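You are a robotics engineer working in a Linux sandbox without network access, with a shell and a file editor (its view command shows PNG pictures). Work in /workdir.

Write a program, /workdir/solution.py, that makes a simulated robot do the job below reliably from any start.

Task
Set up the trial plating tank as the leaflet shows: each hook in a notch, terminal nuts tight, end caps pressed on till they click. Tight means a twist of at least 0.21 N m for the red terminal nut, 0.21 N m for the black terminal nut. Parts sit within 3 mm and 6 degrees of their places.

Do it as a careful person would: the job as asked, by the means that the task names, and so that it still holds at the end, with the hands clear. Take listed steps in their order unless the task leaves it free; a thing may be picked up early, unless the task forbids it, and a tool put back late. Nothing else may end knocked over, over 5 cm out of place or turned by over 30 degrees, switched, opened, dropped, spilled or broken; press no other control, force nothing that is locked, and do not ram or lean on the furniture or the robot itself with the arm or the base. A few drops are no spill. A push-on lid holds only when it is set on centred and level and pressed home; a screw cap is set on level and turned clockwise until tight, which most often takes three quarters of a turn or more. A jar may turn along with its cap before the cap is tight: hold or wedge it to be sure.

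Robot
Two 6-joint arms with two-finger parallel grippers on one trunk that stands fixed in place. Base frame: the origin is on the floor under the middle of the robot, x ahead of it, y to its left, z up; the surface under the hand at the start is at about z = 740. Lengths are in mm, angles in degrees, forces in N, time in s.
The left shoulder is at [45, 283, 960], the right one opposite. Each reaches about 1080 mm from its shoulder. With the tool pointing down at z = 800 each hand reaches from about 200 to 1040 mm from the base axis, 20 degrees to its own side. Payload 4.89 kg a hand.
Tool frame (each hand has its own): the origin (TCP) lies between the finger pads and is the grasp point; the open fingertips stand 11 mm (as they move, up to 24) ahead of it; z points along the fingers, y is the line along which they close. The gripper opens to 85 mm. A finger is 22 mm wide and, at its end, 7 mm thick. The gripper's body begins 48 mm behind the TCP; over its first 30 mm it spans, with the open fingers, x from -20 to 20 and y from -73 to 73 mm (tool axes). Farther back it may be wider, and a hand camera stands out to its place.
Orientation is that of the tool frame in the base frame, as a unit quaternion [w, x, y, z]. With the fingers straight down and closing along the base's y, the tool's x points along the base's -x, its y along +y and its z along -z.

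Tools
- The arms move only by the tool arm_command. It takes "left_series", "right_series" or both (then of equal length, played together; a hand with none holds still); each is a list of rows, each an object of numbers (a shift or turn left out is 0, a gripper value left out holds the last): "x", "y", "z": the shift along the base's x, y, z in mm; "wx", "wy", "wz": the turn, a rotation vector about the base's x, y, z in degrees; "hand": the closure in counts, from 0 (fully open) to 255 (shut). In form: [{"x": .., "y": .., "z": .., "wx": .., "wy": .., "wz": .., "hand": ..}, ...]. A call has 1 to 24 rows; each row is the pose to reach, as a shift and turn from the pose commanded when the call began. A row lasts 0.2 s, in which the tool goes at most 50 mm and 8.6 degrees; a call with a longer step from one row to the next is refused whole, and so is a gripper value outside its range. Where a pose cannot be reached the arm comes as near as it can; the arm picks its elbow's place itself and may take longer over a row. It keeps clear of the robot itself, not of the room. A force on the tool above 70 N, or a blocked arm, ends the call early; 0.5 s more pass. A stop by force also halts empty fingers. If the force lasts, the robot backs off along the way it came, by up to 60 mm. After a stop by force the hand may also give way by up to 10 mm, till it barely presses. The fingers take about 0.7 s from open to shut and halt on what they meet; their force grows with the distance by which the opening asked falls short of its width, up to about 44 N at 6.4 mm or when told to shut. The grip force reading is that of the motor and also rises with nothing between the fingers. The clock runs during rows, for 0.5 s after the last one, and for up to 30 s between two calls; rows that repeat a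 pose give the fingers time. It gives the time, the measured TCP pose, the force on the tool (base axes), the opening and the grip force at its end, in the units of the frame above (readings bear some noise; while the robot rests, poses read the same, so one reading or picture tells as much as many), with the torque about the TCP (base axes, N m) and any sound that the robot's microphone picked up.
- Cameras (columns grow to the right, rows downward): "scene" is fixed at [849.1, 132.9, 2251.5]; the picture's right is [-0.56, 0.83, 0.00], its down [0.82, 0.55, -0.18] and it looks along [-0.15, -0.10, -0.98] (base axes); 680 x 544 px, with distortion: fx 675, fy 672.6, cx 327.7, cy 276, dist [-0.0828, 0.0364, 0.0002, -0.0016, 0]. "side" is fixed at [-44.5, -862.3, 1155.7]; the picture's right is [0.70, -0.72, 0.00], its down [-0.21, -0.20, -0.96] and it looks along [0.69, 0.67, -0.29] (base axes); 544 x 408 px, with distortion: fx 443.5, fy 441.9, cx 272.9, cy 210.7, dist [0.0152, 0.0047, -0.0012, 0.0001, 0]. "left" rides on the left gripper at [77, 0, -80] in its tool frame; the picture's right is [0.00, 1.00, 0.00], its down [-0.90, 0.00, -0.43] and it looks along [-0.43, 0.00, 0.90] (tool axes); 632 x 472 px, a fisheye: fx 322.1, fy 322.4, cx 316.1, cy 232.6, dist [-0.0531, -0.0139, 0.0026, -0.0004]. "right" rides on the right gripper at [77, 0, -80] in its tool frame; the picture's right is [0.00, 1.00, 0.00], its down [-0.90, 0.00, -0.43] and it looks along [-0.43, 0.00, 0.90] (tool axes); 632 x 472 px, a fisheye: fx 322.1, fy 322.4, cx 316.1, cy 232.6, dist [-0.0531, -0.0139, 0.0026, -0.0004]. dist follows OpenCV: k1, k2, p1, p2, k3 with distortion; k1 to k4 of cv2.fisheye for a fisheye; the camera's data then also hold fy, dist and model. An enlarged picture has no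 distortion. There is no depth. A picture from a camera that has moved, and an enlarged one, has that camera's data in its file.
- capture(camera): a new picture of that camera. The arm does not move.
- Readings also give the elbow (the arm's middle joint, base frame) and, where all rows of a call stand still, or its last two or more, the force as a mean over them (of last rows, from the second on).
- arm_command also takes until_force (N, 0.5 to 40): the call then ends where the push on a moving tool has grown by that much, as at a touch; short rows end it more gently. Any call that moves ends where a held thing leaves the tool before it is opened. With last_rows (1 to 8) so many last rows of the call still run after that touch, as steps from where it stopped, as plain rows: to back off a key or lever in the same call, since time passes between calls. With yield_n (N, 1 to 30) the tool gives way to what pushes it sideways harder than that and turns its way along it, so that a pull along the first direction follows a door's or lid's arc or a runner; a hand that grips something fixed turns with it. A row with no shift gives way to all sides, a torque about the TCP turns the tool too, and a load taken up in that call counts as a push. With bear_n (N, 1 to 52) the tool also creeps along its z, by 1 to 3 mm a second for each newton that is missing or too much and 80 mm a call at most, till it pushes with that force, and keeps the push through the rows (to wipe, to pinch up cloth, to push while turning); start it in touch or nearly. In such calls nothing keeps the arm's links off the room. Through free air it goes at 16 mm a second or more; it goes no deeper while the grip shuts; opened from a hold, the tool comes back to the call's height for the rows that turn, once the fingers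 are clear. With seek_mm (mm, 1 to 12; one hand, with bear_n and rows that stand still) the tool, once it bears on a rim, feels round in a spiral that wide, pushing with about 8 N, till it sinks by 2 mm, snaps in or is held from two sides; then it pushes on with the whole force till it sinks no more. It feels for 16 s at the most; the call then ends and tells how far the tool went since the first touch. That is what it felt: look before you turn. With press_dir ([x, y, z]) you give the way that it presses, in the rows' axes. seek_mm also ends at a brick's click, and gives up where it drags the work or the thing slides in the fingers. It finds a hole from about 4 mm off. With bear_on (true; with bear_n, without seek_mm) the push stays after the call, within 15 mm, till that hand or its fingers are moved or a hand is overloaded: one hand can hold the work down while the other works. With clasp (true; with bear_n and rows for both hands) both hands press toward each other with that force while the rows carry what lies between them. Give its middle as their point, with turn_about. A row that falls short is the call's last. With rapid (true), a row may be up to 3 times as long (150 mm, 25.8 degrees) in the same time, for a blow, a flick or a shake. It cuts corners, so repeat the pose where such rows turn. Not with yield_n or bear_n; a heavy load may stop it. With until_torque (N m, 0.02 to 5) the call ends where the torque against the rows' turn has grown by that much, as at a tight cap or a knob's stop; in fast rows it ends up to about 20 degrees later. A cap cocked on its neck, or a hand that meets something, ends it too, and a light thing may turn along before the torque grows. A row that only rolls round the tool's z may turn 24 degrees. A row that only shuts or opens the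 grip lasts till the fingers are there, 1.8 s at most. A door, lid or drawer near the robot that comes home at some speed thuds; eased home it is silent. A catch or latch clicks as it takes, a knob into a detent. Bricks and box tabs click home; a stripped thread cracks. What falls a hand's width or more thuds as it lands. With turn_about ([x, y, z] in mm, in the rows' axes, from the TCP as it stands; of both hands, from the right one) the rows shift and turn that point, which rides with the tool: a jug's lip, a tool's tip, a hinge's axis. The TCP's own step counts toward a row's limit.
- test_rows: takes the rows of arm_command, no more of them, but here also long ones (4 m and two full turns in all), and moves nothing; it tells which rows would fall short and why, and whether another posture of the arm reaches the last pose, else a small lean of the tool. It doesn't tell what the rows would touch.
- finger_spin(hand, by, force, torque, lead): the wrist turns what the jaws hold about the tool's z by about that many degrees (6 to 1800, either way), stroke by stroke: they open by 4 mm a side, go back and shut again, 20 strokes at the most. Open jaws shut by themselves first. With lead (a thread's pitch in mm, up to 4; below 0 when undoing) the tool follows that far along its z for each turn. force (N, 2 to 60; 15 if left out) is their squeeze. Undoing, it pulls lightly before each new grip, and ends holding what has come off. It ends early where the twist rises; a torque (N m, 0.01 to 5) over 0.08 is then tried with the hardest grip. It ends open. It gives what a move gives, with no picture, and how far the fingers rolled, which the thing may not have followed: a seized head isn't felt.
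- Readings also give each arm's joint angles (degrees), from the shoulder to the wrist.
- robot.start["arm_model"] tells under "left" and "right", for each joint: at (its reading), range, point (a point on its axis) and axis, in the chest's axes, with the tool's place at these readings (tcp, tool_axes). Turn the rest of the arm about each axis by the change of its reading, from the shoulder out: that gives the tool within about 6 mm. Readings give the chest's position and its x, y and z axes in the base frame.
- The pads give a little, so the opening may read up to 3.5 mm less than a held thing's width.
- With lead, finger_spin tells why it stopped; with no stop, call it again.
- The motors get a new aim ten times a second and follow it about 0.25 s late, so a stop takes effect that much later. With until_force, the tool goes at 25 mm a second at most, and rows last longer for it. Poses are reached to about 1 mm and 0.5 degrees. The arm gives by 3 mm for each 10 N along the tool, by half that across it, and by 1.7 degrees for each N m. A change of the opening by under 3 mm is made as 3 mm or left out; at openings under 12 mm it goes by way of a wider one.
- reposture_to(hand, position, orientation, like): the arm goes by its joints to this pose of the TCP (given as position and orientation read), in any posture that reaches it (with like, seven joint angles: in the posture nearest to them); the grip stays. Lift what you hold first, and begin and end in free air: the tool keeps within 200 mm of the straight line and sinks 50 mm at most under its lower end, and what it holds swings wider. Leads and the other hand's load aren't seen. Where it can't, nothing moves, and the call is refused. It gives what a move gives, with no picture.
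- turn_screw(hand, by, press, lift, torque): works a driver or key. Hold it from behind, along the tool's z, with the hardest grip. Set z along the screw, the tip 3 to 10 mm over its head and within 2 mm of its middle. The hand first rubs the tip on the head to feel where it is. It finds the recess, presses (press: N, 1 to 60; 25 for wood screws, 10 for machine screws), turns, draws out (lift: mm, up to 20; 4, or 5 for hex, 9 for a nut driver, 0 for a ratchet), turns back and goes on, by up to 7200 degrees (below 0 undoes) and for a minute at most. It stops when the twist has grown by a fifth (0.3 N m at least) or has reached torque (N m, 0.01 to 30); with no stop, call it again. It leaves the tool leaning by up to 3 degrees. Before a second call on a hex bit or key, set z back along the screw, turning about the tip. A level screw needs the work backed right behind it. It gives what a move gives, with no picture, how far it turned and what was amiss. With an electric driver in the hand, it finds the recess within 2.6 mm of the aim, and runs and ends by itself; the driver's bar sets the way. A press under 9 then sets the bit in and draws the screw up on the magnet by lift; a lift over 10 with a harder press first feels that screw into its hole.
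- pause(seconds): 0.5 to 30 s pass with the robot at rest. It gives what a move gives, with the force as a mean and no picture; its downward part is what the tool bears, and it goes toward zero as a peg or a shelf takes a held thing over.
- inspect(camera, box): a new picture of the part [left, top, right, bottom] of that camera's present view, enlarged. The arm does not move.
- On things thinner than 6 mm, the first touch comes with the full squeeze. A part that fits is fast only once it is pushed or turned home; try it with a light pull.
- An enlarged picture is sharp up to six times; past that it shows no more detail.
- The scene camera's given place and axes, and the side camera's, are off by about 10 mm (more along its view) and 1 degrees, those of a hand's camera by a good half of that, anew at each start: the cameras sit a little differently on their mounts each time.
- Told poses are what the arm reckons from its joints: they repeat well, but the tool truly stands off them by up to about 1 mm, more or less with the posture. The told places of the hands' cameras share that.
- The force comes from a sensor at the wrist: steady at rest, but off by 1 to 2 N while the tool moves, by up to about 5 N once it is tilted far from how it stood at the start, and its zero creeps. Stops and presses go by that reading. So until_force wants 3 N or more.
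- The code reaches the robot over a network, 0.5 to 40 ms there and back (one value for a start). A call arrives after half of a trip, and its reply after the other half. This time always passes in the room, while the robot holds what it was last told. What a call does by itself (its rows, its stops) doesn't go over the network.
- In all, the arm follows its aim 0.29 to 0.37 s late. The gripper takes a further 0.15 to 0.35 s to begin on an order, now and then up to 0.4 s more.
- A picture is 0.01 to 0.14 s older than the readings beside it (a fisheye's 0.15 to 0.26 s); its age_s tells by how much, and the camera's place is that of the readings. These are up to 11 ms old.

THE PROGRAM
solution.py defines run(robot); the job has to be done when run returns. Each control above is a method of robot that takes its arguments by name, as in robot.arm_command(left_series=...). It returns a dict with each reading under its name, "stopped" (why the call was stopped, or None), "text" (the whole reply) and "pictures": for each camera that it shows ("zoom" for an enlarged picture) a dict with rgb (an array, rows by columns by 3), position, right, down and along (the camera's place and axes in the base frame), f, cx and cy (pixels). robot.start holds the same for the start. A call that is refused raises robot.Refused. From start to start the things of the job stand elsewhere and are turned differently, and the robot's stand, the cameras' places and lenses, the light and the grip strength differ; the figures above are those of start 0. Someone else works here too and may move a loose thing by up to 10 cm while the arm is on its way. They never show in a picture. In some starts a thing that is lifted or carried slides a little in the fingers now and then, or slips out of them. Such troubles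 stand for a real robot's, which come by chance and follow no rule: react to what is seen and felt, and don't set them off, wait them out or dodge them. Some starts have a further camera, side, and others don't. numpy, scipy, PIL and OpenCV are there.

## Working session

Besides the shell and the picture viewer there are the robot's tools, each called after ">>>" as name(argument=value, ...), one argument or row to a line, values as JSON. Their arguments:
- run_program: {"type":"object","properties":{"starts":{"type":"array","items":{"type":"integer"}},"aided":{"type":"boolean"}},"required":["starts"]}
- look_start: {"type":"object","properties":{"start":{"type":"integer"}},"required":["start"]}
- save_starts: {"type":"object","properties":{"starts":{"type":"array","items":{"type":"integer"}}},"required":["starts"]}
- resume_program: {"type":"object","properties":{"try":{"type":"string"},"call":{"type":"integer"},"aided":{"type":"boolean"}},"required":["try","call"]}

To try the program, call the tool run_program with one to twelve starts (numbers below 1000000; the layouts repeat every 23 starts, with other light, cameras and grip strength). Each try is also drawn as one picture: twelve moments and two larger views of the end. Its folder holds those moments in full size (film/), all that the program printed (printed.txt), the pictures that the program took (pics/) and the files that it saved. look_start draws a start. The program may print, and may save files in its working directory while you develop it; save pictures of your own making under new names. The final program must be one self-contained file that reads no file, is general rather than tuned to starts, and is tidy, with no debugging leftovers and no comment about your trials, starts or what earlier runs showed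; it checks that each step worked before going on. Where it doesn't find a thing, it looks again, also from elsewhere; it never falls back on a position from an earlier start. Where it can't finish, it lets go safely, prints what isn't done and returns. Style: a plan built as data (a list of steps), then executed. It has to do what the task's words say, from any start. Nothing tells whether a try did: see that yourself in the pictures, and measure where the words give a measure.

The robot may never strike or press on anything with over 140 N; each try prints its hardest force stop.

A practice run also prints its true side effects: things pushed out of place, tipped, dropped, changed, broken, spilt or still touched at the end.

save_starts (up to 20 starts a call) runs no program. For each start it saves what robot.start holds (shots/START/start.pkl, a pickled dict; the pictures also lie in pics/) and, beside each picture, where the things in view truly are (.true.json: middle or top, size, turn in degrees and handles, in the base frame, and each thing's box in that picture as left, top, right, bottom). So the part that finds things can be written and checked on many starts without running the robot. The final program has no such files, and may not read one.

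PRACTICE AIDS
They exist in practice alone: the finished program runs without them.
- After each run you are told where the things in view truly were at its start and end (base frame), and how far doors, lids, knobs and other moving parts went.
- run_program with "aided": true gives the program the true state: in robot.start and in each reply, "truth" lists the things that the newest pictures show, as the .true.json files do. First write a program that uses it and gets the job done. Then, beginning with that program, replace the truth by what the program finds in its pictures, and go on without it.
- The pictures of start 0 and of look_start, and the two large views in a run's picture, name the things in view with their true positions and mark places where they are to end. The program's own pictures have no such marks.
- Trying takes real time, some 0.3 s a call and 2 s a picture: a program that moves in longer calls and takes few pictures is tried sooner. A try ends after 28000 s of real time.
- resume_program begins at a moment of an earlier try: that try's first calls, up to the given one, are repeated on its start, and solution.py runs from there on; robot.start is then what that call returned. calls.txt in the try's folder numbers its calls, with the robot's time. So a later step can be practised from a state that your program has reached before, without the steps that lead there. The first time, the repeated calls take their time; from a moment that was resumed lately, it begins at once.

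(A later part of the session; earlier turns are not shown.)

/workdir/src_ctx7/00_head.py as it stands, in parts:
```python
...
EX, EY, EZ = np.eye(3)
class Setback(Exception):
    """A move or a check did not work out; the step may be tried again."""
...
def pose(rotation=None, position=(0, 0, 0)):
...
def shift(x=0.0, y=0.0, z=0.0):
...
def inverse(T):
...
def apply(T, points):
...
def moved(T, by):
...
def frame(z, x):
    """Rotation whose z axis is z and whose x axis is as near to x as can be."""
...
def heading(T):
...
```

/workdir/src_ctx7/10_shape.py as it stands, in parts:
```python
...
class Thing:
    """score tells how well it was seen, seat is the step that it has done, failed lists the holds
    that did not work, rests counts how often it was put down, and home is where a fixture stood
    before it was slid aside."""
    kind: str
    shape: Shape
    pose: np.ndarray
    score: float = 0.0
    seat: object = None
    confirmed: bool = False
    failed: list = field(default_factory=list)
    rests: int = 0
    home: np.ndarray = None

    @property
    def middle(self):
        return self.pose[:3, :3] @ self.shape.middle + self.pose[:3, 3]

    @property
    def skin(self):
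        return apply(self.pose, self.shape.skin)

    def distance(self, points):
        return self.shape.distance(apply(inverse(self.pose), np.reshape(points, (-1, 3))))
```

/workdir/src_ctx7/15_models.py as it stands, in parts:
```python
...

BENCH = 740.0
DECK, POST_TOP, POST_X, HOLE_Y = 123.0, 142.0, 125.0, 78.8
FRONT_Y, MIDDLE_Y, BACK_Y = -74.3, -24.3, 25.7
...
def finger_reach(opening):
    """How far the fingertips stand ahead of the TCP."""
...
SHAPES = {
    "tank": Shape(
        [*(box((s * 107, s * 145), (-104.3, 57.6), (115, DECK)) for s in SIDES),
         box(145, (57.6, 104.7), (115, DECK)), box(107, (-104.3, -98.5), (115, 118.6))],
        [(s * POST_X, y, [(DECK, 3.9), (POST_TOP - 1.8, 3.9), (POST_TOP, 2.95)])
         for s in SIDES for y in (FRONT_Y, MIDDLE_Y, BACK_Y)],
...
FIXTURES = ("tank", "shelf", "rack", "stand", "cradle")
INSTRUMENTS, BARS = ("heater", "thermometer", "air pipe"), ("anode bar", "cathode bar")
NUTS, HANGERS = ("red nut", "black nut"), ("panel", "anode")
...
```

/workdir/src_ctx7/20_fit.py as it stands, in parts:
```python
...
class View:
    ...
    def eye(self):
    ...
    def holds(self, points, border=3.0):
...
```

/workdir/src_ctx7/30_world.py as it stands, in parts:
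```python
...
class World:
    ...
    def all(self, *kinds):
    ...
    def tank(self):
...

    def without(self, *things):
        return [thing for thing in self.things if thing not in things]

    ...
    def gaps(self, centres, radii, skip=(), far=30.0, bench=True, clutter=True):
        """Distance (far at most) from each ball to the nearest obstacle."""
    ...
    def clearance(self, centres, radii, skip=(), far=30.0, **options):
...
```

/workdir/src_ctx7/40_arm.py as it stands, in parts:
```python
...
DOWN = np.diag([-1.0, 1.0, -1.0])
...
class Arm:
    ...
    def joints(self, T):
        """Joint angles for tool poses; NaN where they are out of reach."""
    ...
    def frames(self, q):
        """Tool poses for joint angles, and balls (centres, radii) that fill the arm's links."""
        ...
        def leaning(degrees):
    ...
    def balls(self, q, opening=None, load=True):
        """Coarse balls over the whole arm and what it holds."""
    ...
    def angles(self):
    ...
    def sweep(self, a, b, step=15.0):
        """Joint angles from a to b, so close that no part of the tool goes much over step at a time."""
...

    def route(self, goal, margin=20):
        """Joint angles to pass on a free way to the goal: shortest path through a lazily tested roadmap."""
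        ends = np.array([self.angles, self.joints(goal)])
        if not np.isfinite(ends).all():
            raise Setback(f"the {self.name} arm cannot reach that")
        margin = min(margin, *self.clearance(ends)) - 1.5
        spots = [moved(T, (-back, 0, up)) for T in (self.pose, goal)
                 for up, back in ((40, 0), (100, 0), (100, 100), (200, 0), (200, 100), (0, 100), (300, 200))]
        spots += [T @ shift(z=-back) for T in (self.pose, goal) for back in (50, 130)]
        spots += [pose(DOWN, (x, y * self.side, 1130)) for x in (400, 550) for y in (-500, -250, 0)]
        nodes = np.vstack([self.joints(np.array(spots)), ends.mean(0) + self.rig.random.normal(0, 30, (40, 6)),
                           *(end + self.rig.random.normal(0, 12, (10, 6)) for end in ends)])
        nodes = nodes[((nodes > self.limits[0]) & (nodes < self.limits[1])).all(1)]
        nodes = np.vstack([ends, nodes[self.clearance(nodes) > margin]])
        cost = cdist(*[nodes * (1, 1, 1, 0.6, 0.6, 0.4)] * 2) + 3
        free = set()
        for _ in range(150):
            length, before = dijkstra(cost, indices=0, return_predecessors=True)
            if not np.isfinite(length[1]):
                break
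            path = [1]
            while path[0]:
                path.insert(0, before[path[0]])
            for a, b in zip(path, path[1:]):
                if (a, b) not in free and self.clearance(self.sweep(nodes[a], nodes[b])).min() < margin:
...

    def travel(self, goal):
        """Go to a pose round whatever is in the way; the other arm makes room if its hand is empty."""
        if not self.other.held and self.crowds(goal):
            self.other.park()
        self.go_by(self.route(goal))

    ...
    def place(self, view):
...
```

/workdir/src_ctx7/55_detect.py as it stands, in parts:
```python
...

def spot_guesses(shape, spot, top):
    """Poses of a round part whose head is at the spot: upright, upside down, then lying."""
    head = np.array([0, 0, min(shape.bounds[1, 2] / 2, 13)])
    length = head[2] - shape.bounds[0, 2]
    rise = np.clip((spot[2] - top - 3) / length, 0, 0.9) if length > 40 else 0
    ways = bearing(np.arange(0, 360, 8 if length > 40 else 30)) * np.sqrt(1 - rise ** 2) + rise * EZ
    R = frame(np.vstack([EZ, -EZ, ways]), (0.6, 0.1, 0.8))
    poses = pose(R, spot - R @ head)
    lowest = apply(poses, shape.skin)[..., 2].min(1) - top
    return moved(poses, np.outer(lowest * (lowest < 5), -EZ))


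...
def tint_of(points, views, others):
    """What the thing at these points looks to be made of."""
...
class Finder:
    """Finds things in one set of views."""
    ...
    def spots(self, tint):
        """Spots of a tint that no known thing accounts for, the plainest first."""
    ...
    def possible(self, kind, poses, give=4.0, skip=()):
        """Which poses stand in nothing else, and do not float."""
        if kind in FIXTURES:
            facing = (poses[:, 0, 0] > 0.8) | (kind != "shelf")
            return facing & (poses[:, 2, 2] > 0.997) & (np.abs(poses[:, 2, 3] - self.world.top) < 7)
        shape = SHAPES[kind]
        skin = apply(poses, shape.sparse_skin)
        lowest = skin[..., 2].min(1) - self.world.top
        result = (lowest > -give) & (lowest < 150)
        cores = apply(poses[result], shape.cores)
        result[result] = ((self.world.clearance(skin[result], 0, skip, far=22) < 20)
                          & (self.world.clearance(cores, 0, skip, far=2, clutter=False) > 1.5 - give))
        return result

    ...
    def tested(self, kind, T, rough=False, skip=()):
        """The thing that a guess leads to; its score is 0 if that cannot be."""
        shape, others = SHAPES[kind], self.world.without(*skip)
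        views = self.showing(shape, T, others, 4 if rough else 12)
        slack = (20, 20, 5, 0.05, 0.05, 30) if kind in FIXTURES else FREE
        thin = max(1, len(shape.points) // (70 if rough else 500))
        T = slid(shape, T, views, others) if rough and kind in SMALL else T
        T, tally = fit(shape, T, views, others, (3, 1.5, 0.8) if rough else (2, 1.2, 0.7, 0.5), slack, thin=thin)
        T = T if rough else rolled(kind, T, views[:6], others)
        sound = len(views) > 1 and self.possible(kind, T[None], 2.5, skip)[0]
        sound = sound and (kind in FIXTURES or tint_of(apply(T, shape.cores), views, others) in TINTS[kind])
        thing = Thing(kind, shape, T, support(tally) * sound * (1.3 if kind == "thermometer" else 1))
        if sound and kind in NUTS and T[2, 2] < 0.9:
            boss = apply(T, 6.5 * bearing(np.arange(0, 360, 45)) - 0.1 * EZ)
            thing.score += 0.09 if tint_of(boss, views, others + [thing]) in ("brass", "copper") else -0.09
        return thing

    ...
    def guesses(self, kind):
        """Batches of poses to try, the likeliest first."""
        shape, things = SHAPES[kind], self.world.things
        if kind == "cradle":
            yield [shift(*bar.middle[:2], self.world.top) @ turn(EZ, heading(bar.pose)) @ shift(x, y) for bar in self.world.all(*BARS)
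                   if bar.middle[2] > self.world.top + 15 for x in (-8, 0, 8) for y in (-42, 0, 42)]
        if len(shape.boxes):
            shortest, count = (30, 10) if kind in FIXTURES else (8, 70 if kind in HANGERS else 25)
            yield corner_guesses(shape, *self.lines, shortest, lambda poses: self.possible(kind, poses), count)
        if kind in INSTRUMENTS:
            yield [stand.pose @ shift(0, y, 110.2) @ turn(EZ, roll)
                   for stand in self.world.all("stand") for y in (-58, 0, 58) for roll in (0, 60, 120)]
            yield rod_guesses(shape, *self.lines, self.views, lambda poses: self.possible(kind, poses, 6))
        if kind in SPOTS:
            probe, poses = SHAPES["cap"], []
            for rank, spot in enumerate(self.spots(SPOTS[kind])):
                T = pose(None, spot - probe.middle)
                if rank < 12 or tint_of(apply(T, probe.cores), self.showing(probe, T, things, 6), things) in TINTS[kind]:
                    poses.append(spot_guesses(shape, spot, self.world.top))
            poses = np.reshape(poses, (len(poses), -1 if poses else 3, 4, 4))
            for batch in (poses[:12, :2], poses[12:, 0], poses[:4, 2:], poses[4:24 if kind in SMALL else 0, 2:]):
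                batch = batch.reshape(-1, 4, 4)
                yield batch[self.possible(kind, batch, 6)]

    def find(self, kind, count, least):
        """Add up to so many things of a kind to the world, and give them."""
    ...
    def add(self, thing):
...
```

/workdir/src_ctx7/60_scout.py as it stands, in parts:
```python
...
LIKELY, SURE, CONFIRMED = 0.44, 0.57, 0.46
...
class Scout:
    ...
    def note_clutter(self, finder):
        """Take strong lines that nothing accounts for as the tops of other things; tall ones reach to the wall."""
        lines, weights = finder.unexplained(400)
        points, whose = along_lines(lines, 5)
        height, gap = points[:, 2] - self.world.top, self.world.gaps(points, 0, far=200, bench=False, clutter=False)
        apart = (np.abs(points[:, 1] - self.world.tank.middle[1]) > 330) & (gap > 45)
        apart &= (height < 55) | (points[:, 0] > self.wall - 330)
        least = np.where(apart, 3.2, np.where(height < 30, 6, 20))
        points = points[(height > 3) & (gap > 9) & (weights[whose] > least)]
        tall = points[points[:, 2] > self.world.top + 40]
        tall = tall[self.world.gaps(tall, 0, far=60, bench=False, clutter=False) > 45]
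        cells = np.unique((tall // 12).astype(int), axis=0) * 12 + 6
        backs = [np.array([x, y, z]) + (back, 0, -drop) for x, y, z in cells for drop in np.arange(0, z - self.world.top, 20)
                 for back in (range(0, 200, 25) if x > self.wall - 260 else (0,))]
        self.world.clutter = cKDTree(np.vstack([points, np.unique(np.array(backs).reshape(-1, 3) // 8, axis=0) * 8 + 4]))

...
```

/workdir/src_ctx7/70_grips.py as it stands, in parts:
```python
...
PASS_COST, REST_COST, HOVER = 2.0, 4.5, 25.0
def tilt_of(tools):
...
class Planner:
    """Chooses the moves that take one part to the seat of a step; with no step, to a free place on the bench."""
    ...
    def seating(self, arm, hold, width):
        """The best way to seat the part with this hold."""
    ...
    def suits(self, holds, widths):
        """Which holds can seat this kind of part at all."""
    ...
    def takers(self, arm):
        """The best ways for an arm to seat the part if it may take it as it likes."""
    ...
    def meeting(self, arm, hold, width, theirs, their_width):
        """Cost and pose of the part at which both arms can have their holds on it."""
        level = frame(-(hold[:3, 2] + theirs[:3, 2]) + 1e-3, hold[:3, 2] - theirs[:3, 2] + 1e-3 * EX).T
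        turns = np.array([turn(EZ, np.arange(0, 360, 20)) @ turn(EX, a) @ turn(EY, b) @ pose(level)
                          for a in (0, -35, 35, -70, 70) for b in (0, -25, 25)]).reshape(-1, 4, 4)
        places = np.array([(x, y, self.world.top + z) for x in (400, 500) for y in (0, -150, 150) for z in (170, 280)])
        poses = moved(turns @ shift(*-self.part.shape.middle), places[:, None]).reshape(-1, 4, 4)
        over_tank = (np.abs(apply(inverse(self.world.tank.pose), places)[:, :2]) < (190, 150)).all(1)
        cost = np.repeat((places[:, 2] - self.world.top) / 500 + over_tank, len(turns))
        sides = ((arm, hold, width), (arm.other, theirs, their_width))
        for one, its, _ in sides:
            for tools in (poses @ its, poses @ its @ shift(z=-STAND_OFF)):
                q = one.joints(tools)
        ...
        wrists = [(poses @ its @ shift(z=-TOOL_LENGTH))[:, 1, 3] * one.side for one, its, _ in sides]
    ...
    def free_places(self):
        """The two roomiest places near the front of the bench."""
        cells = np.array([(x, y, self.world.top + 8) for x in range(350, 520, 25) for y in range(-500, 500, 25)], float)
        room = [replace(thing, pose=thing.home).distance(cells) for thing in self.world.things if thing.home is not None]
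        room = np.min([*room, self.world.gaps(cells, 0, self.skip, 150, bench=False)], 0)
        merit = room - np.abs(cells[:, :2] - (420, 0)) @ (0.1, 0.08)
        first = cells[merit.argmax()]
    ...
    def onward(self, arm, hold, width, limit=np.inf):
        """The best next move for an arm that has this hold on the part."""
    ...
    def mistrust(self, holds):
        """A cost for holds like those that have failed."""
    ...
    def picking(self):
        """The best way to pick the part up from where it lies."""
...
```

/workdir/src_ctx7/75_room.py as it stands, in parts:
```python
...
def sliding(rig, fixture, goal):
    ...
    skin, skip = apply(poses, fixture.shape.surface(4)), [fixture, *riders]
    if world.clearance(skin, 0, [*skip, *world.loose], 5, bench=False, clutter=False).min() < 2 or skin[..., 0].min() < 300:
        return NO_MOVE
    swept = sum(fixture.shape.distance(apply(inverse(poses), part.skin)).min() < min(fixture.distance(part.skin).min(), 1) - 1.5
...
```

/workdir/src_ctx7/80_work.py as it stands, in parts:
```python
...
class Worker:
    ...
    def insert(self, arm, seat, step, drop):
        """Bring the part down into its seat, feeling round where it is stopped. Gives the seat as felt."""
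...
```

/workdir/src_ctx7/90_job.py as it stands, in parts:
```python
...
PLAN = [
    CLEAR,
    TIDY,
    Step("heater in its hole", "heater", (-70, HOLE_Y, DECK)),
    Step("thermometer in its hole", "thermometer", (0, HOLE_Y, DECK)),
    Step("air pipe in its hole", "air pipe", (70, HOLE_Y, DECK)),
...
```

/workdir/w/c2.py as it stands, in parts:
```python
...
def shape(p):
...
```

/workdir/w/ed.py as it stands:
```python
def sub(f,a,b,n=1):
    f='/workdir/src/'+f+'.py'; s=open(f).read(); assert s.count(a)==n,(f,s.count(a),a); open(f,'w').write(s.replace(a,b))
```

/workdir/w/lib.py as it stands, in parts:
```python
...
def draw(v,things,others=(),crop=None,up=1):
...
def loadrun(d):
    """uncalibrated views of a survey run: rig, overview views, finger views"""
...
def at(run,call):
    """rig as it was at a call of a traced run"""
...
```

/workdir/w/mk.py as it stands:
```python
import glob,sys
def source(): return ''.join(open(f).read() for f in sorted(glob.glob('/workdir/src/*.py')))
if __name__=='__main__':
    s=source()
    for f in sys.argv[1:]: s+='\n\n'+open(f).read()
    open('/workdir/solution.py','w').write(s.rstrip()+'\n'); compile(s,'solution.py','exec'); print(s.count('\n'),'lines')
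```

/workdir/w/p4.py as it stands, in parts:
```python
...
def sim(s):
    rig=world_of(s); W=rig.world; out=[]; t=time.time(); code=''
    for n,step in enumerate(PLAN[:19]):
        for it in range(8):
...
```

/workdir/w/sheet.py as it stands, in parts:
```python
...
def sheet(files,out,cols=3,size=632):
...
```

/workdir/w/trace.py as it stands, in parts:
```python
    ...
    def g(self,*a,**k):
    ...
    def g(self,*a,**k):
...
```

```bash
cd /workdir; export OMP_NUM_THREADS=1 OPENBLAS_NUM_THREADS=1; python3 - <<'E'
import sys; sys.path.insert(0,'w')
from ed import sub
sub('15_models','BENCH = 740.0\n','BENCH, BENCH_DEPTH = 740.0, 840.0\n')
sub('60_scout','''    @property
    def wall(self):
        shelves = self.world.all("shelf")
        return shelves[0].pose[0, 3] + 225 if shelves else self.world.tank.middle[0] + 400

''','')
sub('60_scout','self.wall','self.world.wall',3)
sub('60_scout','np.arange(250, self.world.wall - 10, 20)','np.arange(self.world.front + 20, self.world.wall - 10, 20)')
sub('30_world','''    def without(self''','''    @property
    def wall(self):
        shelves = self.all("shelf")
        return shelves[0].pose[0, 3] + 225 if shelves else self.tank.middle[0] + 400

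    @property
    def front(self):
        """Where the bench ends toward the robot."""
        return self.wall - BENCH_DEPTH

    def perilous(self, points):
        """From which points a falling part might go into the tank or off the bench."""
        local = apply(inverse(self.tank.pose), points)
        return (np.abs(local[..., :2] - (0, -20)) < (145, 115)).all(-1) | (points[..., 0] < self.front + 80)

    def without(self''')
sub('40_arm','''        """Joint angles to pass on a free way to the goal: shortest path through a lazily tested roadmap."""''',
'''        """Joint angles to pass on a free way to the goal: shortest path through a lazily tested
        roadmap. A held part is kept over the open bench as far as can be."""''')
sub('40_arm','''        nodes = np.vstack([self.joints(np.array(spots)),''','''        spots += [T for end in (self.pose, goal) for T in self.round_tank(end)] if self.held else []
        nodes = np.vstack([self.joints(np.array(spots)),''')
sub('40_arm','''        free = set()
''','''        if self.held:
            tools = self.frames(np.linspace(nodes[:, None], nodes, 8))[0]
            cost *= 1 + 5 * self.rig.world.perilous((tools @ self.grip @ shift(*self.held.shape.middle))[..., :3, 3]).mean(0)
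        free = set()
''')
sub('40_arm','''    def route(self''','''    def round_tank(self, T):
        """The tool, turned as at T, at places that put the held part round the tank and over its height."""
        places = apply(self.rig.world.tank.pose, [(x, y, 0) for x in (-190, 0, 190) for y in (-180, -20, 140) if x or y != -20])
        part = Thing(self.held.kind, self.held.shape, T @ self.grip)
        places[:, 2] = part.middle[2] + max(0, self.rig.world.top + POST_TOP + 45 - part.skin[:, 2].min())
        return moved(T, places - part.middle)

    def route(self''')
sub('70_grips','''        places = np.array([(x, y, self.world.top + z) for x in (400, 500) for y in (0, -150, 150) for z in (170, 280)])
''','''        places = np.array([(max(400, self.world.front + 120) + x, y, self.world.top + z)
                           for x in (0, 100) for y in (0, -150, 150) for z in (170, 280)])
''')
sub('70_grips','''        cells = np.array([(x, y, self.world.top + 8) for x in range(350, 520, 25) for y in range(-500, 500, 25)], float)
''','''        nearest = max(350, self.world.front + 100)
        cells = np.array([(nearest + x, y, self.world.top + 8) for x in range(0, 170, 25) for y in range(-500, 500, 25)])
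''')
sub('70_grips','(420, 0)) @','(nearest + 70, 0)) @')
sub('75_room','''    if world.clearance(skin, 0, [*skip, *world.loose], 5, bench=False, clutter=False).min() < 2 or skin[..., 0].min() < 300:
''','''    if (world.clearance(skin, 0, [*skip, *world.loose], 5, bench=False, clutter=False).min() < 2
            or skin[-1, :, 0].min() < min(max(300, world.front + 20), fixture.skin[:, 0].min() - 1) and goal is not fixture.home):
''')
sub('55_detect','''    """Poses of a round part whose head is at the spot: upright, upside down, then lying."""''','''    """Poses of a round part whose head is at the spot: upright, upside down, then lying or leaning."""''')
sub('55_detect','''def spot_guesses(shape, spot, top):''','''def spot_guesses(kind, spot, top):''')
sub('55_detect','''    head = np.array([0, 0, min(shape.bounds[1, 2] / 2, 13)])
''','''    shape = SHAPES[kind]
    head = np.array([0, 0, min(shape.bounds[1, 2] / 2, 13)])
''')
sub('55_detect','''    R = frame(np.vstack([EZ, -EZ, ways]), (0.6, 0.1, 0.8))
''','''    R = frame(np.vstack([EZ, -EZ, ways, *[ways + 1.1 * EZ] * (kind in NUTS)]), (0.6, -0.8, 0.1))
''')
sub('55_detect','spot_guesses(shape, spot, self','spot_guesses(kind, spot, self')
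E
cat > w/e2.py <<'E'
from lib import *
d=glob.glob('/workdir/runs/022_start36')[0]
rig=at('022_start36',1195); _,V=loadrun(d)
vs=[v for v in sum(V.values(),[]) if 1191<v.meta['call']<1215][:6]
for v in vs: rig.arms[v.hand=='left'].place(v)
print(len(vs),[t.kind for t in rig.world.all('red nut')])
t=time.time(); f=Finder(rig.world,vs); r=f.find('red nut',1,CONFIRMED); print(time.time()-t,[(x.middle,x.pose[:3,2],x.score) for x in r])
if r:
    m=Planner(rig,r[0],PLAN[10]).picking(); print(m.cost,m.action,tilt_of(m.hold),tilt_of(m.pose@m.hold),Planner(rig,r[0],PLAN[10]).onward(m.arm,m.hold,m.width).action)
d=glob.glob('/workdir/runs/022_start42')[0]
rig=at('022_start42',658); _,V=loadrun(d)
vs=[v for v in sum(V.values(),[]) if 657<v.meta['call']<680][:6]
for v in vs: rig.arms[v.hand=='left'].place(v)
t=time.time(); f=Finder(rig.world,vs); r=f.find('cap',1,CONFIRMED); print(time.time()-t,[(x.middle,x.pose[:3,2],x.score) for x in r], [apply(inverse(rig.world.tank.pose),p).round() for p in f.spots('pale')])
rig=at('022_start29',329); a=rig.arms[0]; print(a.held.kind,a.pose[:3,3],a.clearance(a.angles[None]))
for k in range(4):
    a.held.failed=[np.eye(4)]*k
    m=Planner(rig,a.held).onward(a,inverse(a.grip),a.width); t=time.time()
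    try: p=a.route(moved(m.pose,60*EZ)@m.hold); print(len(p),a.frames(p)[0][:,:3,3].round().tolist(),time.time()-t)
    except Setback as e: print(e,m.pose[:3,3],time.time()-t)
E
cd w; python3 e2.py
```

```text
6 ['red nut']
1.257742166519165 []
2.959428310394287 [] [array([-216.,   26.,   11.]), array([-128., -167.,   11.]), array([-138.,  193.,   10.]), array([-105.,  -82.,  138.]), array([-50.,  84., 156.]), array([-91.,  84., 153.]), array([-106.,   16.,  133.]), array([-68., -32., 138.]), array([-96.,  12., 159.]), array([-108.,   36.,  125.]), array([-88., 181.,  10.]), array([-84., -20., 108.]), array([-248.,   87.,   10.])]
panel [ 950.28 -143.31  849.55] [7.49]
no free way for the right arm [580.5  197.31 755.62] 0.3238980770111084
no free way for the right arm [564.05 380.9  755.62] 0.3868978023529053
no free way for the right arm [539.05 180.9  755.62] 0.3752138614654541
no free way for the right arm [564.05 380.9  755.62] 0.30817627906799316
```

```bash
cd /workdir/w; export OMP_NUM_THREADS=1 OPENBLAS_NUM_THREADS=1; cat > e2.py <<'E'
from lib import *
d=glob.glob('/workdir/runs/022_start36')[0]
rig=at('022_start36',1195); _,V=loadrun(d)
vs=[v for v in sum(V.values(),[]) if 1191<v.meta['call']<1215][:6]
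for v in vs: rig.arms[v.hand=='left'].place(v)
f=Finder(rig.world,vs); sp=f.spots('red'); print(sp)
P=spot_guesses('red nut',sp[0],rig.world.top); print(f.possible('red nut',P,6))
R=[f.tested('red nut',T,True) for T in P]; print([round(r.score,2) for r in R])
b=max(R,key=lambda r:r.score); b=f.tested('red nut',b.pose); print(b.middle,b.pose[:3,2],b.score,tint_of(apply(b.pose,b.shape.cores),vs,rig.world.things))
sheet([draw(v,[b],crop=True,up=3) for v in vs],'/workdir/w/a.png',6,220)
rig=at('022_start29',329); a=rig.arms[0]; W=rig.world
print(a.pose, a.angles, [ (t.kind,t.middle.round()) for t in W.all(*FIXTURES)])
c,r=a.balls(a.angles[None]); g=W.gaps(c,r)[0]; k=np.argsort(g)[:4]; print(k,g[k],c[0][k], W.gaps(c,r,clutter=False)[0][k])
for up,back in ((40, 0), (100, 0), (100, 100), (200, 0), (200, 100), (0, 100), (300, 200)):
    q=a.joints(moved(a.pose,(-back,0,up))); print(up,back,a.clearance(q[None]),a.clearance(a.sweep(a.angles,q)).round(1)[:8] if np.isfinite(q).all() else '')
E
python3 e2.py
```

```text
[array([577.35, -19.61, 751.49]), array([568.37, -14.16, 751.49])]
[ True  True  True  True  True  True  True  True  True  True  True  True  True  True  True  True  True  True  True  True  True  True  True  True  True  True]
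[0.41, 0.23, 0.17, 0.08, 0.1, 0.15, 0.14, 0.07, 0.34, 0.3, 0.28, 0.13, 0.13, np.float64(0.0), 0.2, 0.25, 0.25, 0.24, 0.21, 0.2, 0.29, 0.51, 0.5, 0.46, 0.21, 0.19]
[572.43 -11.28 754.18] [-0.42 -0.5   0.76] 0.4075864934859633 red
[[   0.29    0.94    0.17  950.28]
 [   0.8    -0.33    0.5  -143.31]
 [   0.53   -0.01   -0.85  849.55]
 [   0.      0.      0.      1.  ]] [  1.52  63.54  43.52 119.2   60.35 114.25] [('tank', array([825.,  29., 811.])), ('shelf', array([1208.,   29., 1490.])), ('rack', array([ 897., -381.,  797.])), ('stand', array([859., 420., 795.])), ('cradle', array([847., 280., 747.]))]
[131 130 126  30] [7.49 8.67 9.08 9.42] [[1003.11  -50.1   818.09]
 [1008.61  -34.49  814.21]
 [1002.96  -50.53  816.14]
 [ 911.02 -143.87  871.66]] [7.49 8.67 9.08 9.42]
40 0 [7.6] [-1.6 -1.5  7.6]
100 0 [30.] [-2.3 -1.1  7.2 14.4 21.9 29.6 30. ]
100 100 [29.69] [ 3.5  0.4 -5.5 -6.1 -0.2  9.7 19.3 25.3]
200 0 [30.] [-4.1 -2.8  2.7  8.5 14.7 21.4 28.4 30. ]
200 100 [30.] [ 2.8  0.9  5.6  1.6 13.3 26.4 30.  30. ]
0 100 [-5.65] [ 8.5  3.2 -4.9 -4.  -5.4 -6.1 -5.5 -5.7]
300 200 [30.] [ 2.9  0.7  5.   1.9 14.5 27.8 30.  30. ]
```

```bash
cd /workdir; export OMP_NUM_THREADS=1 OPENBLAS_NUM_THREADS=1; python3 - <<'E'
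import sys,re; sys.path.insert(0,'w')
from ed import sub
s=open('src/40_arm.py').read()
a=s.index('    def route(self'); b=s.index('    def travel(self')
s=s[:a]+'''    def roadmap(self, goal, ends, margin):
        """Free joint angles, the two ends first, and the cost of going from each to each. A held
        part had better stay over the open bench."""
        random, spots = self.rig.random, [pose(DOWN, (x, y * self.side, 1130)) for x in (400, 550) for y in (-500, -250, 0)]
        for T in (self.pose, goal):
            spots += [moved(T, (-back, 0, up)) for up in (0, 40, 100, 200) for back in (0, 100) if up or back]
            spots += [moved(T, (-200, 0, 300)), T @ shift(z=-50), T @ shift(z=-130), *self.round_tank(T)]
            spots += list(moved(T, random.normal((0, 0, 30), 35, (30 * (margin < 6), 3))))
        nodes = np.vstack([self.joints(np.array(spots)), ends.mean(0) + random.normal(0, 30, (40, 6)),
                           *(end + random.normal(0, 12, (10, 6)) for end in ends)])
        nodes = nodes[((nodes > self.limits[0]) & (nodes < self.limits[1])).all(1)]
        nodes = np.vstack([ends, nodes[self.clearance(nodes) > margin]])
        cost = cdist(*[nodes * (1, 1, 1, 0.6, 0.6, 0.4)] * 2) + 3
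        if self.held:
            middles = self.frames(np.linspace(nodes[:, None], nodes, 8))[0] @ self.grip @ shift(*self.held.shape.middle)
            cost *= 1 + 5 * self.rig.world.perilous(middles[..., :3, 3]).mean(0)
        return nodes, cost

    def route(self, goal):
        """Joint angles to pass on a free way to the goal: the shortest path through a lazily tested roadmap."""
        ends = np.array([self.angles, self.joints(goal)])
        if not np.isfinite(ends).all():
            raise Setback(f"the {self.name} arm cannot reach that")
        for margin in np.minimum((20, 8, 5, 3), self.clearance(ends).min()) - 1.5:
            (nodes, cost), free = self.roadmap(goal, ends, margin), set()
            for _ in range(200):
                length, before = dijkstra(cost, indices=0, return_predecessors=True)
                if not np.isfinite(length[1]):
                    break
                path = [1]
                while path[0]:
                    path.insert(0, before[path[0]])
                for a, b in zip(path, path[1:]):
                    if (a, b) not in free and self.clearance(self.sweep(nodes[a], nodes[b])).min() < margin:
                        cost[a, b] = cost[b, a] = np.inf
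                        break
                    free.add((a, b))
                else:
                    return nodes[path]
        raise Setback(f"no free way for the {self.name} arm")

'''+s[b:]
open('src/40_arm.py','w').write(s)
sub('40_arm','''over its height."""
        places =''','''over its height."""
        if not self.held:
            return []
        places =''')
sub('55_detect','kind in NUTS and T[2, 2] < 0.9:','kind in NUTS and T[2, 2] < 0.6:')
E
cat > w/e2.py <<'E'
from lib import *
rig=at('022_start29',329); a=rig.arms[0]
for k in range(4):
    a.held.failed=[np.eye(4)]*k
    m=Planner(rig,a.held).onward(a,inverse(a.grip),a.width); t=time.time()
    try: p=a.route(moved(m.pose,60*EZ)@m.hold); print(len(p),a.frames(p)[0][:,:3,3].round().tolist(),time.time()-t)
    except Setback as e: print(e,m.pose[:3,3],time.time()-t)
for run,c,n in (('022_start42',653,13),('022_start36',1188,10)):
    rig=at(run,c); a=[a for a in rig.arms if a.held][0]; t=time.time()
    m=Planner(rig,a.held,PLAN[n]).onward(a,inverse(a.grip),a.width)
    p=a.route(moved(m.pose,(PLAN[n].entry+HOVER)*EZ)@m.hold); q=np.vstack([a.sweep(u,v,40) for u,v in zip(p,p[1:])])
    print(m.action,len(p),(inverse(rig.world.tank.pose)@a.frames(q)[0]@a.grip)[:,:3,3].round().astype(int).tolist(),time.time()-t)
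E
cd w; python3 e2.py
```

```text
6 [[950.0, -143.0, 850.0], [929.0, -163.0, 858.0], [948.0, -162.0, 891.0], [928.0, -208.0, 960.0], [695.0, -200.0, 964.0], [595.0, 186.0, 838.0]] 1.1299810409545898
5 [[950.0, -143.0, 850.0], [938.0, -188.0, 826.0], [928.0, -208.0, 960.0], [695.0, -200.0, 964.0], [595.0, 186.0, 838.0]] 0.10213637351989746
5 [[950.0, -143.0, 850.0], [943.0, -192.0, 855.0], [928.0, -208.0, 960.0], [746.0, -300.0, 993.0], [595.0, 186.0, 838.0]] 0.16075396537780762
6 [[950.0, -143.0, 850.0], [937.0, -149.0, 860.0], [942.0, -168.0, 892.0], [944.0, -30.0, 964.0], [541.0, 385.0, 875.0], [561.0, 362.0, 838.0]] 0.2895526885986328
seat 4 [[-110, 320, 95], [-110, 320, 120], [-130, 294, 131], [-147, 266, 142], [-162, 236, 153], [-174, 206, 164], [-184, 174, 175], [-190, 141, 186], [-176, 111, 181], [-160, 82, 177], [-143, 53, 172], [-125, 26, 167]] 0.1064906120300293
seat 4 [[-307, -307, 94], [-289, -283, 117], [-269, -260, 139], [-247, -239, 162], [-224, -220, 184], [-201, -203, 206], [-176, -188, 228], [-150, -175, 250], [-124, -164, 272], [-97, -155, 293], [-70, -149, 315], [-43, -144, 335], [-16, -142, 356], [11, -142, 376], [38, -144, 395], [64, -148, 414], [89, -154, 433], [113, -163, 451], [136, -173, 468], [140, -147, 440], [145, -124, 411], [151, -102, 380], [157, -83, 349], [163, -66, 318], [169, -51, 286], [176, -38, 253], [183, -27, 220], [190, -19, 187], [170, -3, 181], [148, 12, 174], [125, 26, 167]] 0.12662839889526367
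```

```bash
cd /workdir; export OMP_NUM_THREADS=1 OPENBLAS_NUM_THREADS=1; python3 - <<'E'
import sys,re; sys.path.insert(0,'w')
from ed import sub
sub('30_world','''        return (np.abs(local[..., :2] - (0, -20)) < (145, 115)).all(-1) | (points[..., 0] < self.front + 80)
''','''        return (np.abs(local[..., :2] - (0, -20)) < (145, 115)).all(-1) | (local[..., 2] > 290) | (points[..., 0] < self.front + 80)
''')
sub('30_world','might go into the tank or off the bench.','might go into the tank, bounce far, or miss the bench.')
E
cd w; python3 e2.py | tail -1; cd ..; python3 - <<'E'
import sys; sys.path.insert(0,'/workdir/w')
from ed import *
s=open('/workdir/w/p4.py').read().replace('PLAN[:19]','PLAN[2:21]'); open('/workdir/w/p4.py','w').write(s)
E
cd w; python3 lib.py; time python3 p4.py 29 17 18 21; cat x1.py; cat trace.py | cut -c1-200
```

```text
seat 4 [[-297, -306, 82], [-268, -281, 91], [-239, -259, 101], [-208, -239, 110], [-177, -221, 118], [-145, -206, 127], [-113, -193, 134], [-81, -182, 142], [-49, -174, 149], [-17, -167, 155], [15, -163, 161], [46, -161, 167], [77, -161, 172], [106, -163, 176], [135, -167, 181], [163, -172, 184], [190, -179, 188], [190, -169, 189], [191, -158, 190], [191, -148, 191], [191, -138, 192], [191, -128, 192], [191, -117, 193], [191, -107, 193], [191, -97, 193], [191, -87, 193], [191, -77, 193], [191, -67, 192], [191, -57, 191], [191, -48, 191], [191, -38, 190], [190, -29, 188], [190, -19, 187], [170, -3, 181], [148, 12, 174], [125, 26, 167]] 0.1271042823791504
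29 spsssKssrssssKsprpRrpppRrrrrrrrLp< 411s k6 k7 rack[-3, -110]c14 rack[-160, 4]c15 17:c9 17:c11 17:c13 17:c15 17:c17
17 spsssssssssssprpppKpKp 84s k9 k10
18 ssssssssrssssspKppprpp 40s k7
21 s?sssssssssrsppppspp 39s 

_survey=Scout.survey
def _cached(self):
    import os
    rig=self.rig; f='/workdir/cache/%s.pkl'%_key(rig.robot.start); _RIG[:]=[rig]
    if os.path.exists(f):
        S=_pickle.load(open(f,'rb'))
        for a,c in zip(rig.arms,S['cal']): a.mount,a.zeros=c
        rig.world.things=[Thing(k,SHAPES[k],T,sc) for k,T,sc,_ in S['things']]; rig.world.top=S['top']; rig.world.clutter=cKDTree(S['clutter'])
    else:
        _survey(self); dump(rig,f[:-4])
    dump(rig,'survey'); trace('missing',str(self.missing()))
Scout.survey=_cached
_run=run
def run(robot):
    try: _run(robot)
    except Exception: trace(_tb.format_exc()); print(_tb.format_exc()[-400:])
    dump(_RIG[0]); print(int(_time.time()-_T0),int(_time.process_time()),_CALLS[0],len(_LOG['views'])); trace('END')
# ---- dev tracing (never in the final program)
import json as _json, time as _time, pickle as _pickle, traceback as _tb
_LOG=dict(views=[]); _OUT=open('trace.txt','w'); _T0=_time.time(); _RIG=[]; _DEPTH=[0]; _TAG=['over']; _CALLS=[0]
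def _fmt(v):
    if isinstance(v,Thing): return '<%s %s z%s s%.2f>'%(v.kind,np.round(v.middle).astype(int).tolist() if v.pose is not None else '',np.round(v.pose[:3,2],2).tolist(),v.score)
    if isinstance(v,Move): return _desc(v)
    if isinstance(v,Arm): return v.name
    if isinstance(v,np.ndarray): return str(np.round(v[:3,3],1).tolist()) if v.shape==(4,4) else str(np.round(v,2).tolist()) if v.size<7 else 'arr'
    if isinstance(v,(list,tuple)): return '['+' '.join(map(_fmt,v))+']' if len(v)<8 and not any(isinstance(x,View) for x in v) else 'n%d'%len(v)
    if isinstance(v,(float,np.floating)): return '%.2f'%v
    if isinstance(v,(str,int,bool,np.bool_,type(None))): return str(v)
    return getattr(v,'label',type(v).__name__)
def trace(*a):
    _OUT.write('%4d c%d %s%s\n'%(_RIG[0].readings['time_s'] if _RIG else 0,_CALLS[0],' '*_DEPTH[0],' '.join(map(_fmt,a)))); _OUT.flush()
def _wrap(cls,name,before=True):
    f=getattr(cls,name)
    def g(self,*a,**k):
        if before: trace('>',name,*a)
        _DEPTH[0]+=1
        try: r=f(self,*a,**k)
        except Setback as e: _DEPTH[0]-=1; trace('!',name,str(e)); raise
        _DEPTH[0]-=1
        if r is not None and (before or len(r)): trace('=',name,r)
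        return r
    setattr(cls,name,g)
_pic=Arm.picture
def _picture(self,*a,**k):
    v=_pic(self,*a,**k); _CALLS[0]+=1
    _LOG['views'].append(dict(hand=self.name,tag='over' if not a else 'close',pos=self.reading('position').tolist(),opening=self.opening,call=_CALLS[0])); return v
Arm.picture=_picture
_call=Rig.call
def _rcall(self,name,**k):
    if not _RIG: _RIG.append(self)
    r=_call(self,name,**k); _CALLS[0]+=1
    if r['stopped'] and 'until_force' not in k: trace('STOPPED',name,str(r['stopped']))
    return r
Rig.call=_rcall
def dump(rig,name='state'):
    _json.dump(_LOG,open('log.json','w'))
    _pickle.dump(dict(things=[(t.kind,t.pose,t.score,getattr(t.seat,'label',None)) for t in rig.world.things],top=rig.world.top,cal=[(a.mount,a.zeros) for a in rig.arms],clutter=None if rig.world.clut
for _n in ('confirm','comb','search'): _wrap(Scout,_n)
_wrap(Finder,'find',False)

def _desc(m):
    if not m.action: return 'NONE'
    h=m.hold; tip=h[:3,3]+h[:3,2]*finger_reach(m.width)
    return f"{m.action} {m.part.kind} {m.arm.name[0]} c{m.cost:.1f} w{m.width:.0f} tip{tip.round().astype(int).tolist()} rel{tilt_of(h):.0f} tilt{tilt_of(m.pose@h):.0f} at{m.pose[:3,3].round().astype(
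_NOTES=[0]
def note(view,items):
    im=view.rgb[:,:,::-1].copy()
    for k,(shape,T) in enumerate(items):
        p,_=visible_edges(shape,T,view)
        for q in view.project(apply(T,p))[0]: cv2.circle(im,tuple((q*16).astype(int)),14,[(255,0,255),(0,255,0)][k%2],-1,cv2.LINE_AA,4)
    _NOTES[0]+=1; cv2.imwrite('n%03d_c%d.jpg'%(_NOTES[0],_CALLS[0]),im); trace('note',_NOTES[0])
def _key(start): return '%d_%d_%d'%(start['left_position'][0]*10,start['right_position'][1]*10,start['pictures']['scene']['position'][0]*10)
def surveyed(robot):
    import os
    rig=Rig(robot); scout=Scout(rig); f='/workdir/cache/%s.pkl'%_key(robot.start); _RIG.append(rig)
    if os.path.exists(f):
        S=_pickle.load(open(f,'rb'))
        for a,c in zip(rig.arms,S['cal']): a.mount,a.zeros=c
        rig.world.things=[Thing(k,SHAPES[k],T,sc) for k,T,sc,_ in S['things']]; rig.world.top=S['top']; rig.world.clutter=cKDTree(S['clutter'])
    else:
        scout.survey(); dump(rig,f[:-4])
    dump(rig,'survey')
    return rig,scout
for _n in ('pick','hand_over','put_down','seat','slide','look_again'): _wrap(Worker,_n)
_wrap(Scout,'relocate'); _wrap(Inspector,'review')
_SUP=[]; _support=support
def support(t): v=_support(t); _SUP.append(v); return v
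def _d(A,B): D=inverse(A)@B; return np.r_[D[:3,3],rotvec(D[:3,:3])].round(1)
def _notes(views,items):
    ims=[]
    for view in views[:4]:
        im=view.rgb[:,:,::-1].copy()
        for k,(shape,T) in enumerate(items):
            p,_=visible_edges(shape,T,view)
            for q in view.project(apply(T,p))[0]: cv2.circle(im,tuple((q*16).astype(int)),14,[(255,0,255),(0,255,0)][k%2],-1,cv2.LINE_AA,4)
        ims.append(cv2.copyMakeBorder(im,0,max(0,700-im.shape[0]),0,0,0)[:700])
    _NOTES[0]+=1; cv2.imwrite('n%03d_c%d.jpg'%(_NOTES[0],_CALLS[0]),np.hstack(ims)); return 'n%d'%_NOTES[0]
def _spy(cls,name,report,pre=lambda *a,**k:None):
    f=getattr(cls,name)
    def g(self,*a,**k):
        n=len(_SUP); before=pre(*a,**k); r=f(self,*a,**k); trace(name,*report(self,r,before,_SUP[n:],*a,**k)); return r
    setattr(cls,name,g)
_LASTV=[]
_pic2=Arm.picture
def _picture2(self,*a,**k): v=_pic2(self,*a,**k); _LASTV[:]=[v]; return v
Arm.picture=_picture2
_spy(Inspector,'sight',lambda s,r,b,u,arm,part:(r,u[0],_d(b,part.pose)[:3],_notes(_LASTV,[(part.shape,part.pose)])),lambda arm,part:part.pose)
_spy(Inspector,'unshifted',lambda s,r,b,u,arm:(r,u[0],arm.opening,_notes(_LASTV,[(arm.held.shape,arm.load.pose)])))
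_spy(Inspector,'gauge',lambda s,r,b,u,arm,views,*g:(len(views),u[0],max(u),_d(b,arm.load.pose),_notes(views,[(arm.held.shape,arm.load.pose)])),lambda arm,*a:arm.load.pose)
_spy(Inspector,'align',lambda s,r,b,u,views,base,spot:(u[0],None if r is None else (apply(r,spot)-spot)[:2].round(1),[(v.eye-e)[:2].round(1) for v,e in zip(views[1:2],b[1:])]),lambda views,*a:[v.eye.c
_sits=Inspector.sits; _LASTS=[]
def _sits2(self,T,step): _LASTS[:]=[T,_d(self.world.tank.pose@shift(*step.place),T)]; return _sits(self,T,step)
Inspector.sits=_sits2
_spy(Inspector,'shows_seated',lambda s,r,b,u,part,views:(r,u[-1],_LASTS[1] if _LASTS else '',_notes(views,[(part.shape,_LASTS[0] if _LASTS else part.pose)])),lambda *a:_LASTS.clear())
_spy(Worker,'lower',lambda s,r,b,u,arm,seat,step,drop:(r,arm.reading('ft_force').round(1)))
_spy(Worker,'tighten',lambda s,r,b,u,arm,seat,least:(_d(seat,arm.load.pose)[:3],))
_rcall2=Rig.call
def _rcall3(self,name,**k):
    r=_rcall2(self,name,**k)
    if r.get('heard'): trace('HEARD',str(r['heard']))
    if 'until_force' in k and r['stopped'] and 'was asked' not in r['stopped']: trace('STOPPED',str(r['stopped']))
    if name=='finger_spin': trace('spin',r['fingers rolled'])
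    return r
Rig.call=_rcall3
_SNAP=open('snaps.pkl','wb'); _SIG=[None]
def _td(t): return dict(kind=t.kind,pose=t.pose,score=t.score,seat=PLAN.index(t.seat) if t.seat else None,failed=list(t.failed),rests=t.rests,home=t.home)
_rcall4=Rig.call
def _rcall5(self,name,**k):
    r=_rcall4(self,name,**k)
    s=dict(call=_CALLS[0],name=name,opts={a:b for a,b in k.items() if 'series' not in a},readings={a:b for a,b in r.items() if a not in('pictures','text','truth')},arms=[(a.held and _td(a.held),a.grip
    sig=[(id(t),t.pose.tobytes(),id(t.seat),len(t.failed)) for t in self.world.things]
    if sig!=_SIG[0]: _SIG[0]=sig; s['things']=[_td(t) for t in self.world.things]
    _pickle.dump(s,_SNAP); _SNAP.flush(); return r
Rig.call=_rcall5
_cr=Arm.creep
def _creep(self,T,force,step=5.0):
    r=_cr(self,T,force,step)
    if self.rig.readings['stopped']: trace('touch',force,r)
    return r
Arm.creep=_creep
_take=Worker.take
def _take2(self,move,T):
    sp=move.arm.spread
    def spread(o):
        sp(o)
        if o==0 and abs(move.arm.opening-move.width)>1.5: trace('shut',move.arm.opening)
    move.arm.spread=spread
    try: _take(self,move,T)
    finally: del move.arm.spread
Worker.take=_take2
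_ml=Worker.mind_load
def _ml2(self):
    a=self.carrier
    if a and (not a.holds or abs(a.opening-a.width)>4): trace('LOAD',a,a.opening,a.width,a.load)
    _ml(self)
Worker.mind_load=_ml2
_do=Worker.do
def _do2(self,step): trace('STEP',PLAN.index(step)-2,step); _do(self,step); dump(self.rig)
Worker.do=_do2
real	9m34.233s
user	9m32.176s
sys	0m0.335s
```

```bash
cd /workdir/w; export OMP_NUM_THREADS=1 OPENBLAS_NUM_THREADS=1; cat > e3.py <<'E'
from lib import *
rig=at('022_start29',1289); W=rig.world; print(W.tank.pose[:3,3],heading(W.tank.pose))
part=[p for p in W.loose if p.kind=='anode' and p.middle[0]<500][0]; part.pose=moved(part.pose,(100,200,0)); part.rests=0
for n in (19,20):
    step=PLAN[n]; P=Planner(rig,part,step)
    for arm in rig.arms:
        t=time.time(); tk=P.takers(arm); print(n,arm.name,len(tk),[(round(c,1),round(float(tilt_of(m.hold))),m.width,m.drop,(m.hold[:3,3]+m.hold[:3,2]*finger_reach(m.width)).round().tolist(),m.hold[:3,2].round(1).tolist()) for c,m in tk[:3]],time.time()-t)
        ks=np.nonzero(P.suits(P.holds,P.widths))[0]; ms=[(k,P.seating(arm,P.holds[k],P.widths[k])) for k in ks[::3]]; ms=[(m.cost+P.costs[k],m) for k,m in ms if m.action]; ms.sort(key=lambda p:p[0])
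        print('  all',len(ks),len(ms),[(round(c,1),round(float(tilt_of(m.hold))),m.width,m.drop,(m.hold[:3,3]+m.hold[:3,2]*finger_reach(m.width)).round().tolist(),m.hold[:3,2].round(1).tolist()) for c,m in ms[:4]])
E
python3 e3.py 2>&1 | sed 's/np.float64//g'
```

```text
[825.07  29.36 739.96] -90.01485328573635
19 right 0 [] 0.06921172142028809
  all 224 8 [((0.7), 30, (23.4), 0, [-5.0, 0.0, -9.0], [-0.5, 0.0, -0.9]), ((0.8), 30, (23.4), 0, [-3.0, 0.0, -5.0], [-0.5, 0.0, -0.9]), ((0.9), 30, (23.4), 0, [-1.0, 0.0, -2.0], [-0.5, 0.0, -0.9]), ((1.0), 30, (23.4), 0, [0.0, 0.0, 0.0], [-0.5, 0.0, -0.9])]
19 left 0 [] 0.07733154296875
  all 224 15 [((0.6), 15, (23.4), 0, [2.0, 0.0, -6.0], [0.3, 0.0, -1.0]), ((0.8), 15, (23.4), 0, [1.0, 0.0, -2.0], [0.3, 0.0, -1.0]), ((0.8), 15, (23.4), 0, [3.0, 0.0, -10.0], [0.3, 0.0, -1.0]), ((0.9), 15, (23.4), 0, [0.0, 0.0, 0.0], [0.3, 0.0, -1.0])]
20 right 2 [((0.5), 15, (23.4), 0, [-3.0, 0.0, -10.0], [-0.3, 0.0, -1.0]), ((0.5), 15, (23.4), 0, [-3.0, 0.0, -10.0], [-0.3, 0.0, -1.0])] 0.09181976318359375
  all 224 13 [((0.5), 15, (23.4), 0, [-3.0, 0.0, -10.0], [-0.3, 0.0, -1.0]), ((0.8), 30, (23.4), 0, [-3.0, 0.0, -5.0], [-0.5, 0.0, -0.9]), ((0.9), 30, (23.4), 0, [-1.0, 0.0, -2.0], [-0.5, 0.0, -0.9]), ((1.0), 30, (23.4), 0, [0.0, 0.0, 0.0], [-0.5, 0.0, -0.9])]
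20 left 0 [] 0.07296276092529297
  all 224 10 [((0.7), 30, (23.4), 0, [5.0, 0.0, -9.0], [0.5, 0.0, -0.9]), ((0.9), 30, (23.4), 0, [2.0, 0.0, -3.0], [0.5, 0.0, -0.9]), ((0.9), 30, (23.4), 0, [1.0, 0.0, -2.0], [0.5, 0.0, -0.9]), ((1.4), 45, (23.4), 0, [0.0, 0.0, 0.0], [0.7, 0.0, -0.7])]
```

```bash
cd /workdir; export OMP_NUM_THREADS=1 OPENBLAS_NUM_THREADS=1; python3 - <<'E'
import sys,re; sys.path.insert(0,'w')
from ed import sub
sub('70_grips','''            moves = [(k, self.seating(arm, self.holds[k], self.widths[k]))
                     for k in options[np.argsort(merit)][:140 if self.part.kind in BARS else 14]]
            self._takers[arm] = sorted(((move.cost + self.costs[k] + self.mistrust(move.hold), move)
                                        for k, move in moves if move.action), key=lambda pair: pair[0])
''','''            moves = ((k, self.seating(arm, self.holds[k], self.widths[k])) for k in options[np.argsort(merit)][:240])
            found = ((move.cost + self.costs[k] + self.mistrust(move.hold), move) for k, move in moves if move.action)
            self._takers[arm] = sorted(itertools.islice(found, 120 if self.part.kind in BARS else 14), key=lambda pair: pair[0])
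''')
E
cd w; python3 lib.py; (time python3 p4.py 29 > o1.txt) 2>&1 | grep real & python3 p4.py 0 1 2 3 > o2.txt; wait; cat o1.txt o2.txt
```

```text
Still running in the background as job /tmp/bash_jobs.1000/0926e7bede1e (pid 7482).
```

```bash
cd /workdir/w; export OMP_NUM_THREADS=1 OPENBLAS_NUM_THREADS=1; cat /tmp/bash_jobs.1000/0926e7bede1e/stdout; cat > e4.py <<'E'
from lib import *
d=glob.glob('/workdir/runs/022_start29')[0]
rig=at('022_start29',1440); _,V=loadrun(d)
vs=[v for v in sum(V.values(),[]) if 1410<v.meta['call']<1446]
for v in vs: rig.arms[v.hand=='left'].place(v)
p=[p for p in rig.world.loose if p.kind=='anode'][0]; print(p.middle,inverse(rig.world.tank.pose)@p.pose, len(vs))
sheet([draw(v,[p],rig.world.things,crop=True,up=2) for v in vs[4:12]],'/workdir/w/a.png',4,300)
E
python3 e4.py
```

```text
real	10m35.092s
29 spsssKssrssssKsprpRrpppRpKp< 634s k6 k7 rack[-3, -110]c14 rack[-160, 4]c15 k10
0 spssssssssssppsppKpRp< 57s k10 rack[-60, -1]c9
1 spssssssrsssrssppprppTKp< 67s tank[-60, 3]c12 k8
2 sssssssrpssssppKpsprpKp 52s 7:c13 k9 k9
3 spsssrssssssrspspprprpp 64s 5:c9
[730.72   4.34 764.06] [[ -0.    -0.     1.    70.8 ]
 [  0.01  -1.    -0.   -94.32]
 [  1.     0.01   0.    24.74]
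 [  0.     0.     0.     1.  ]] 11
```

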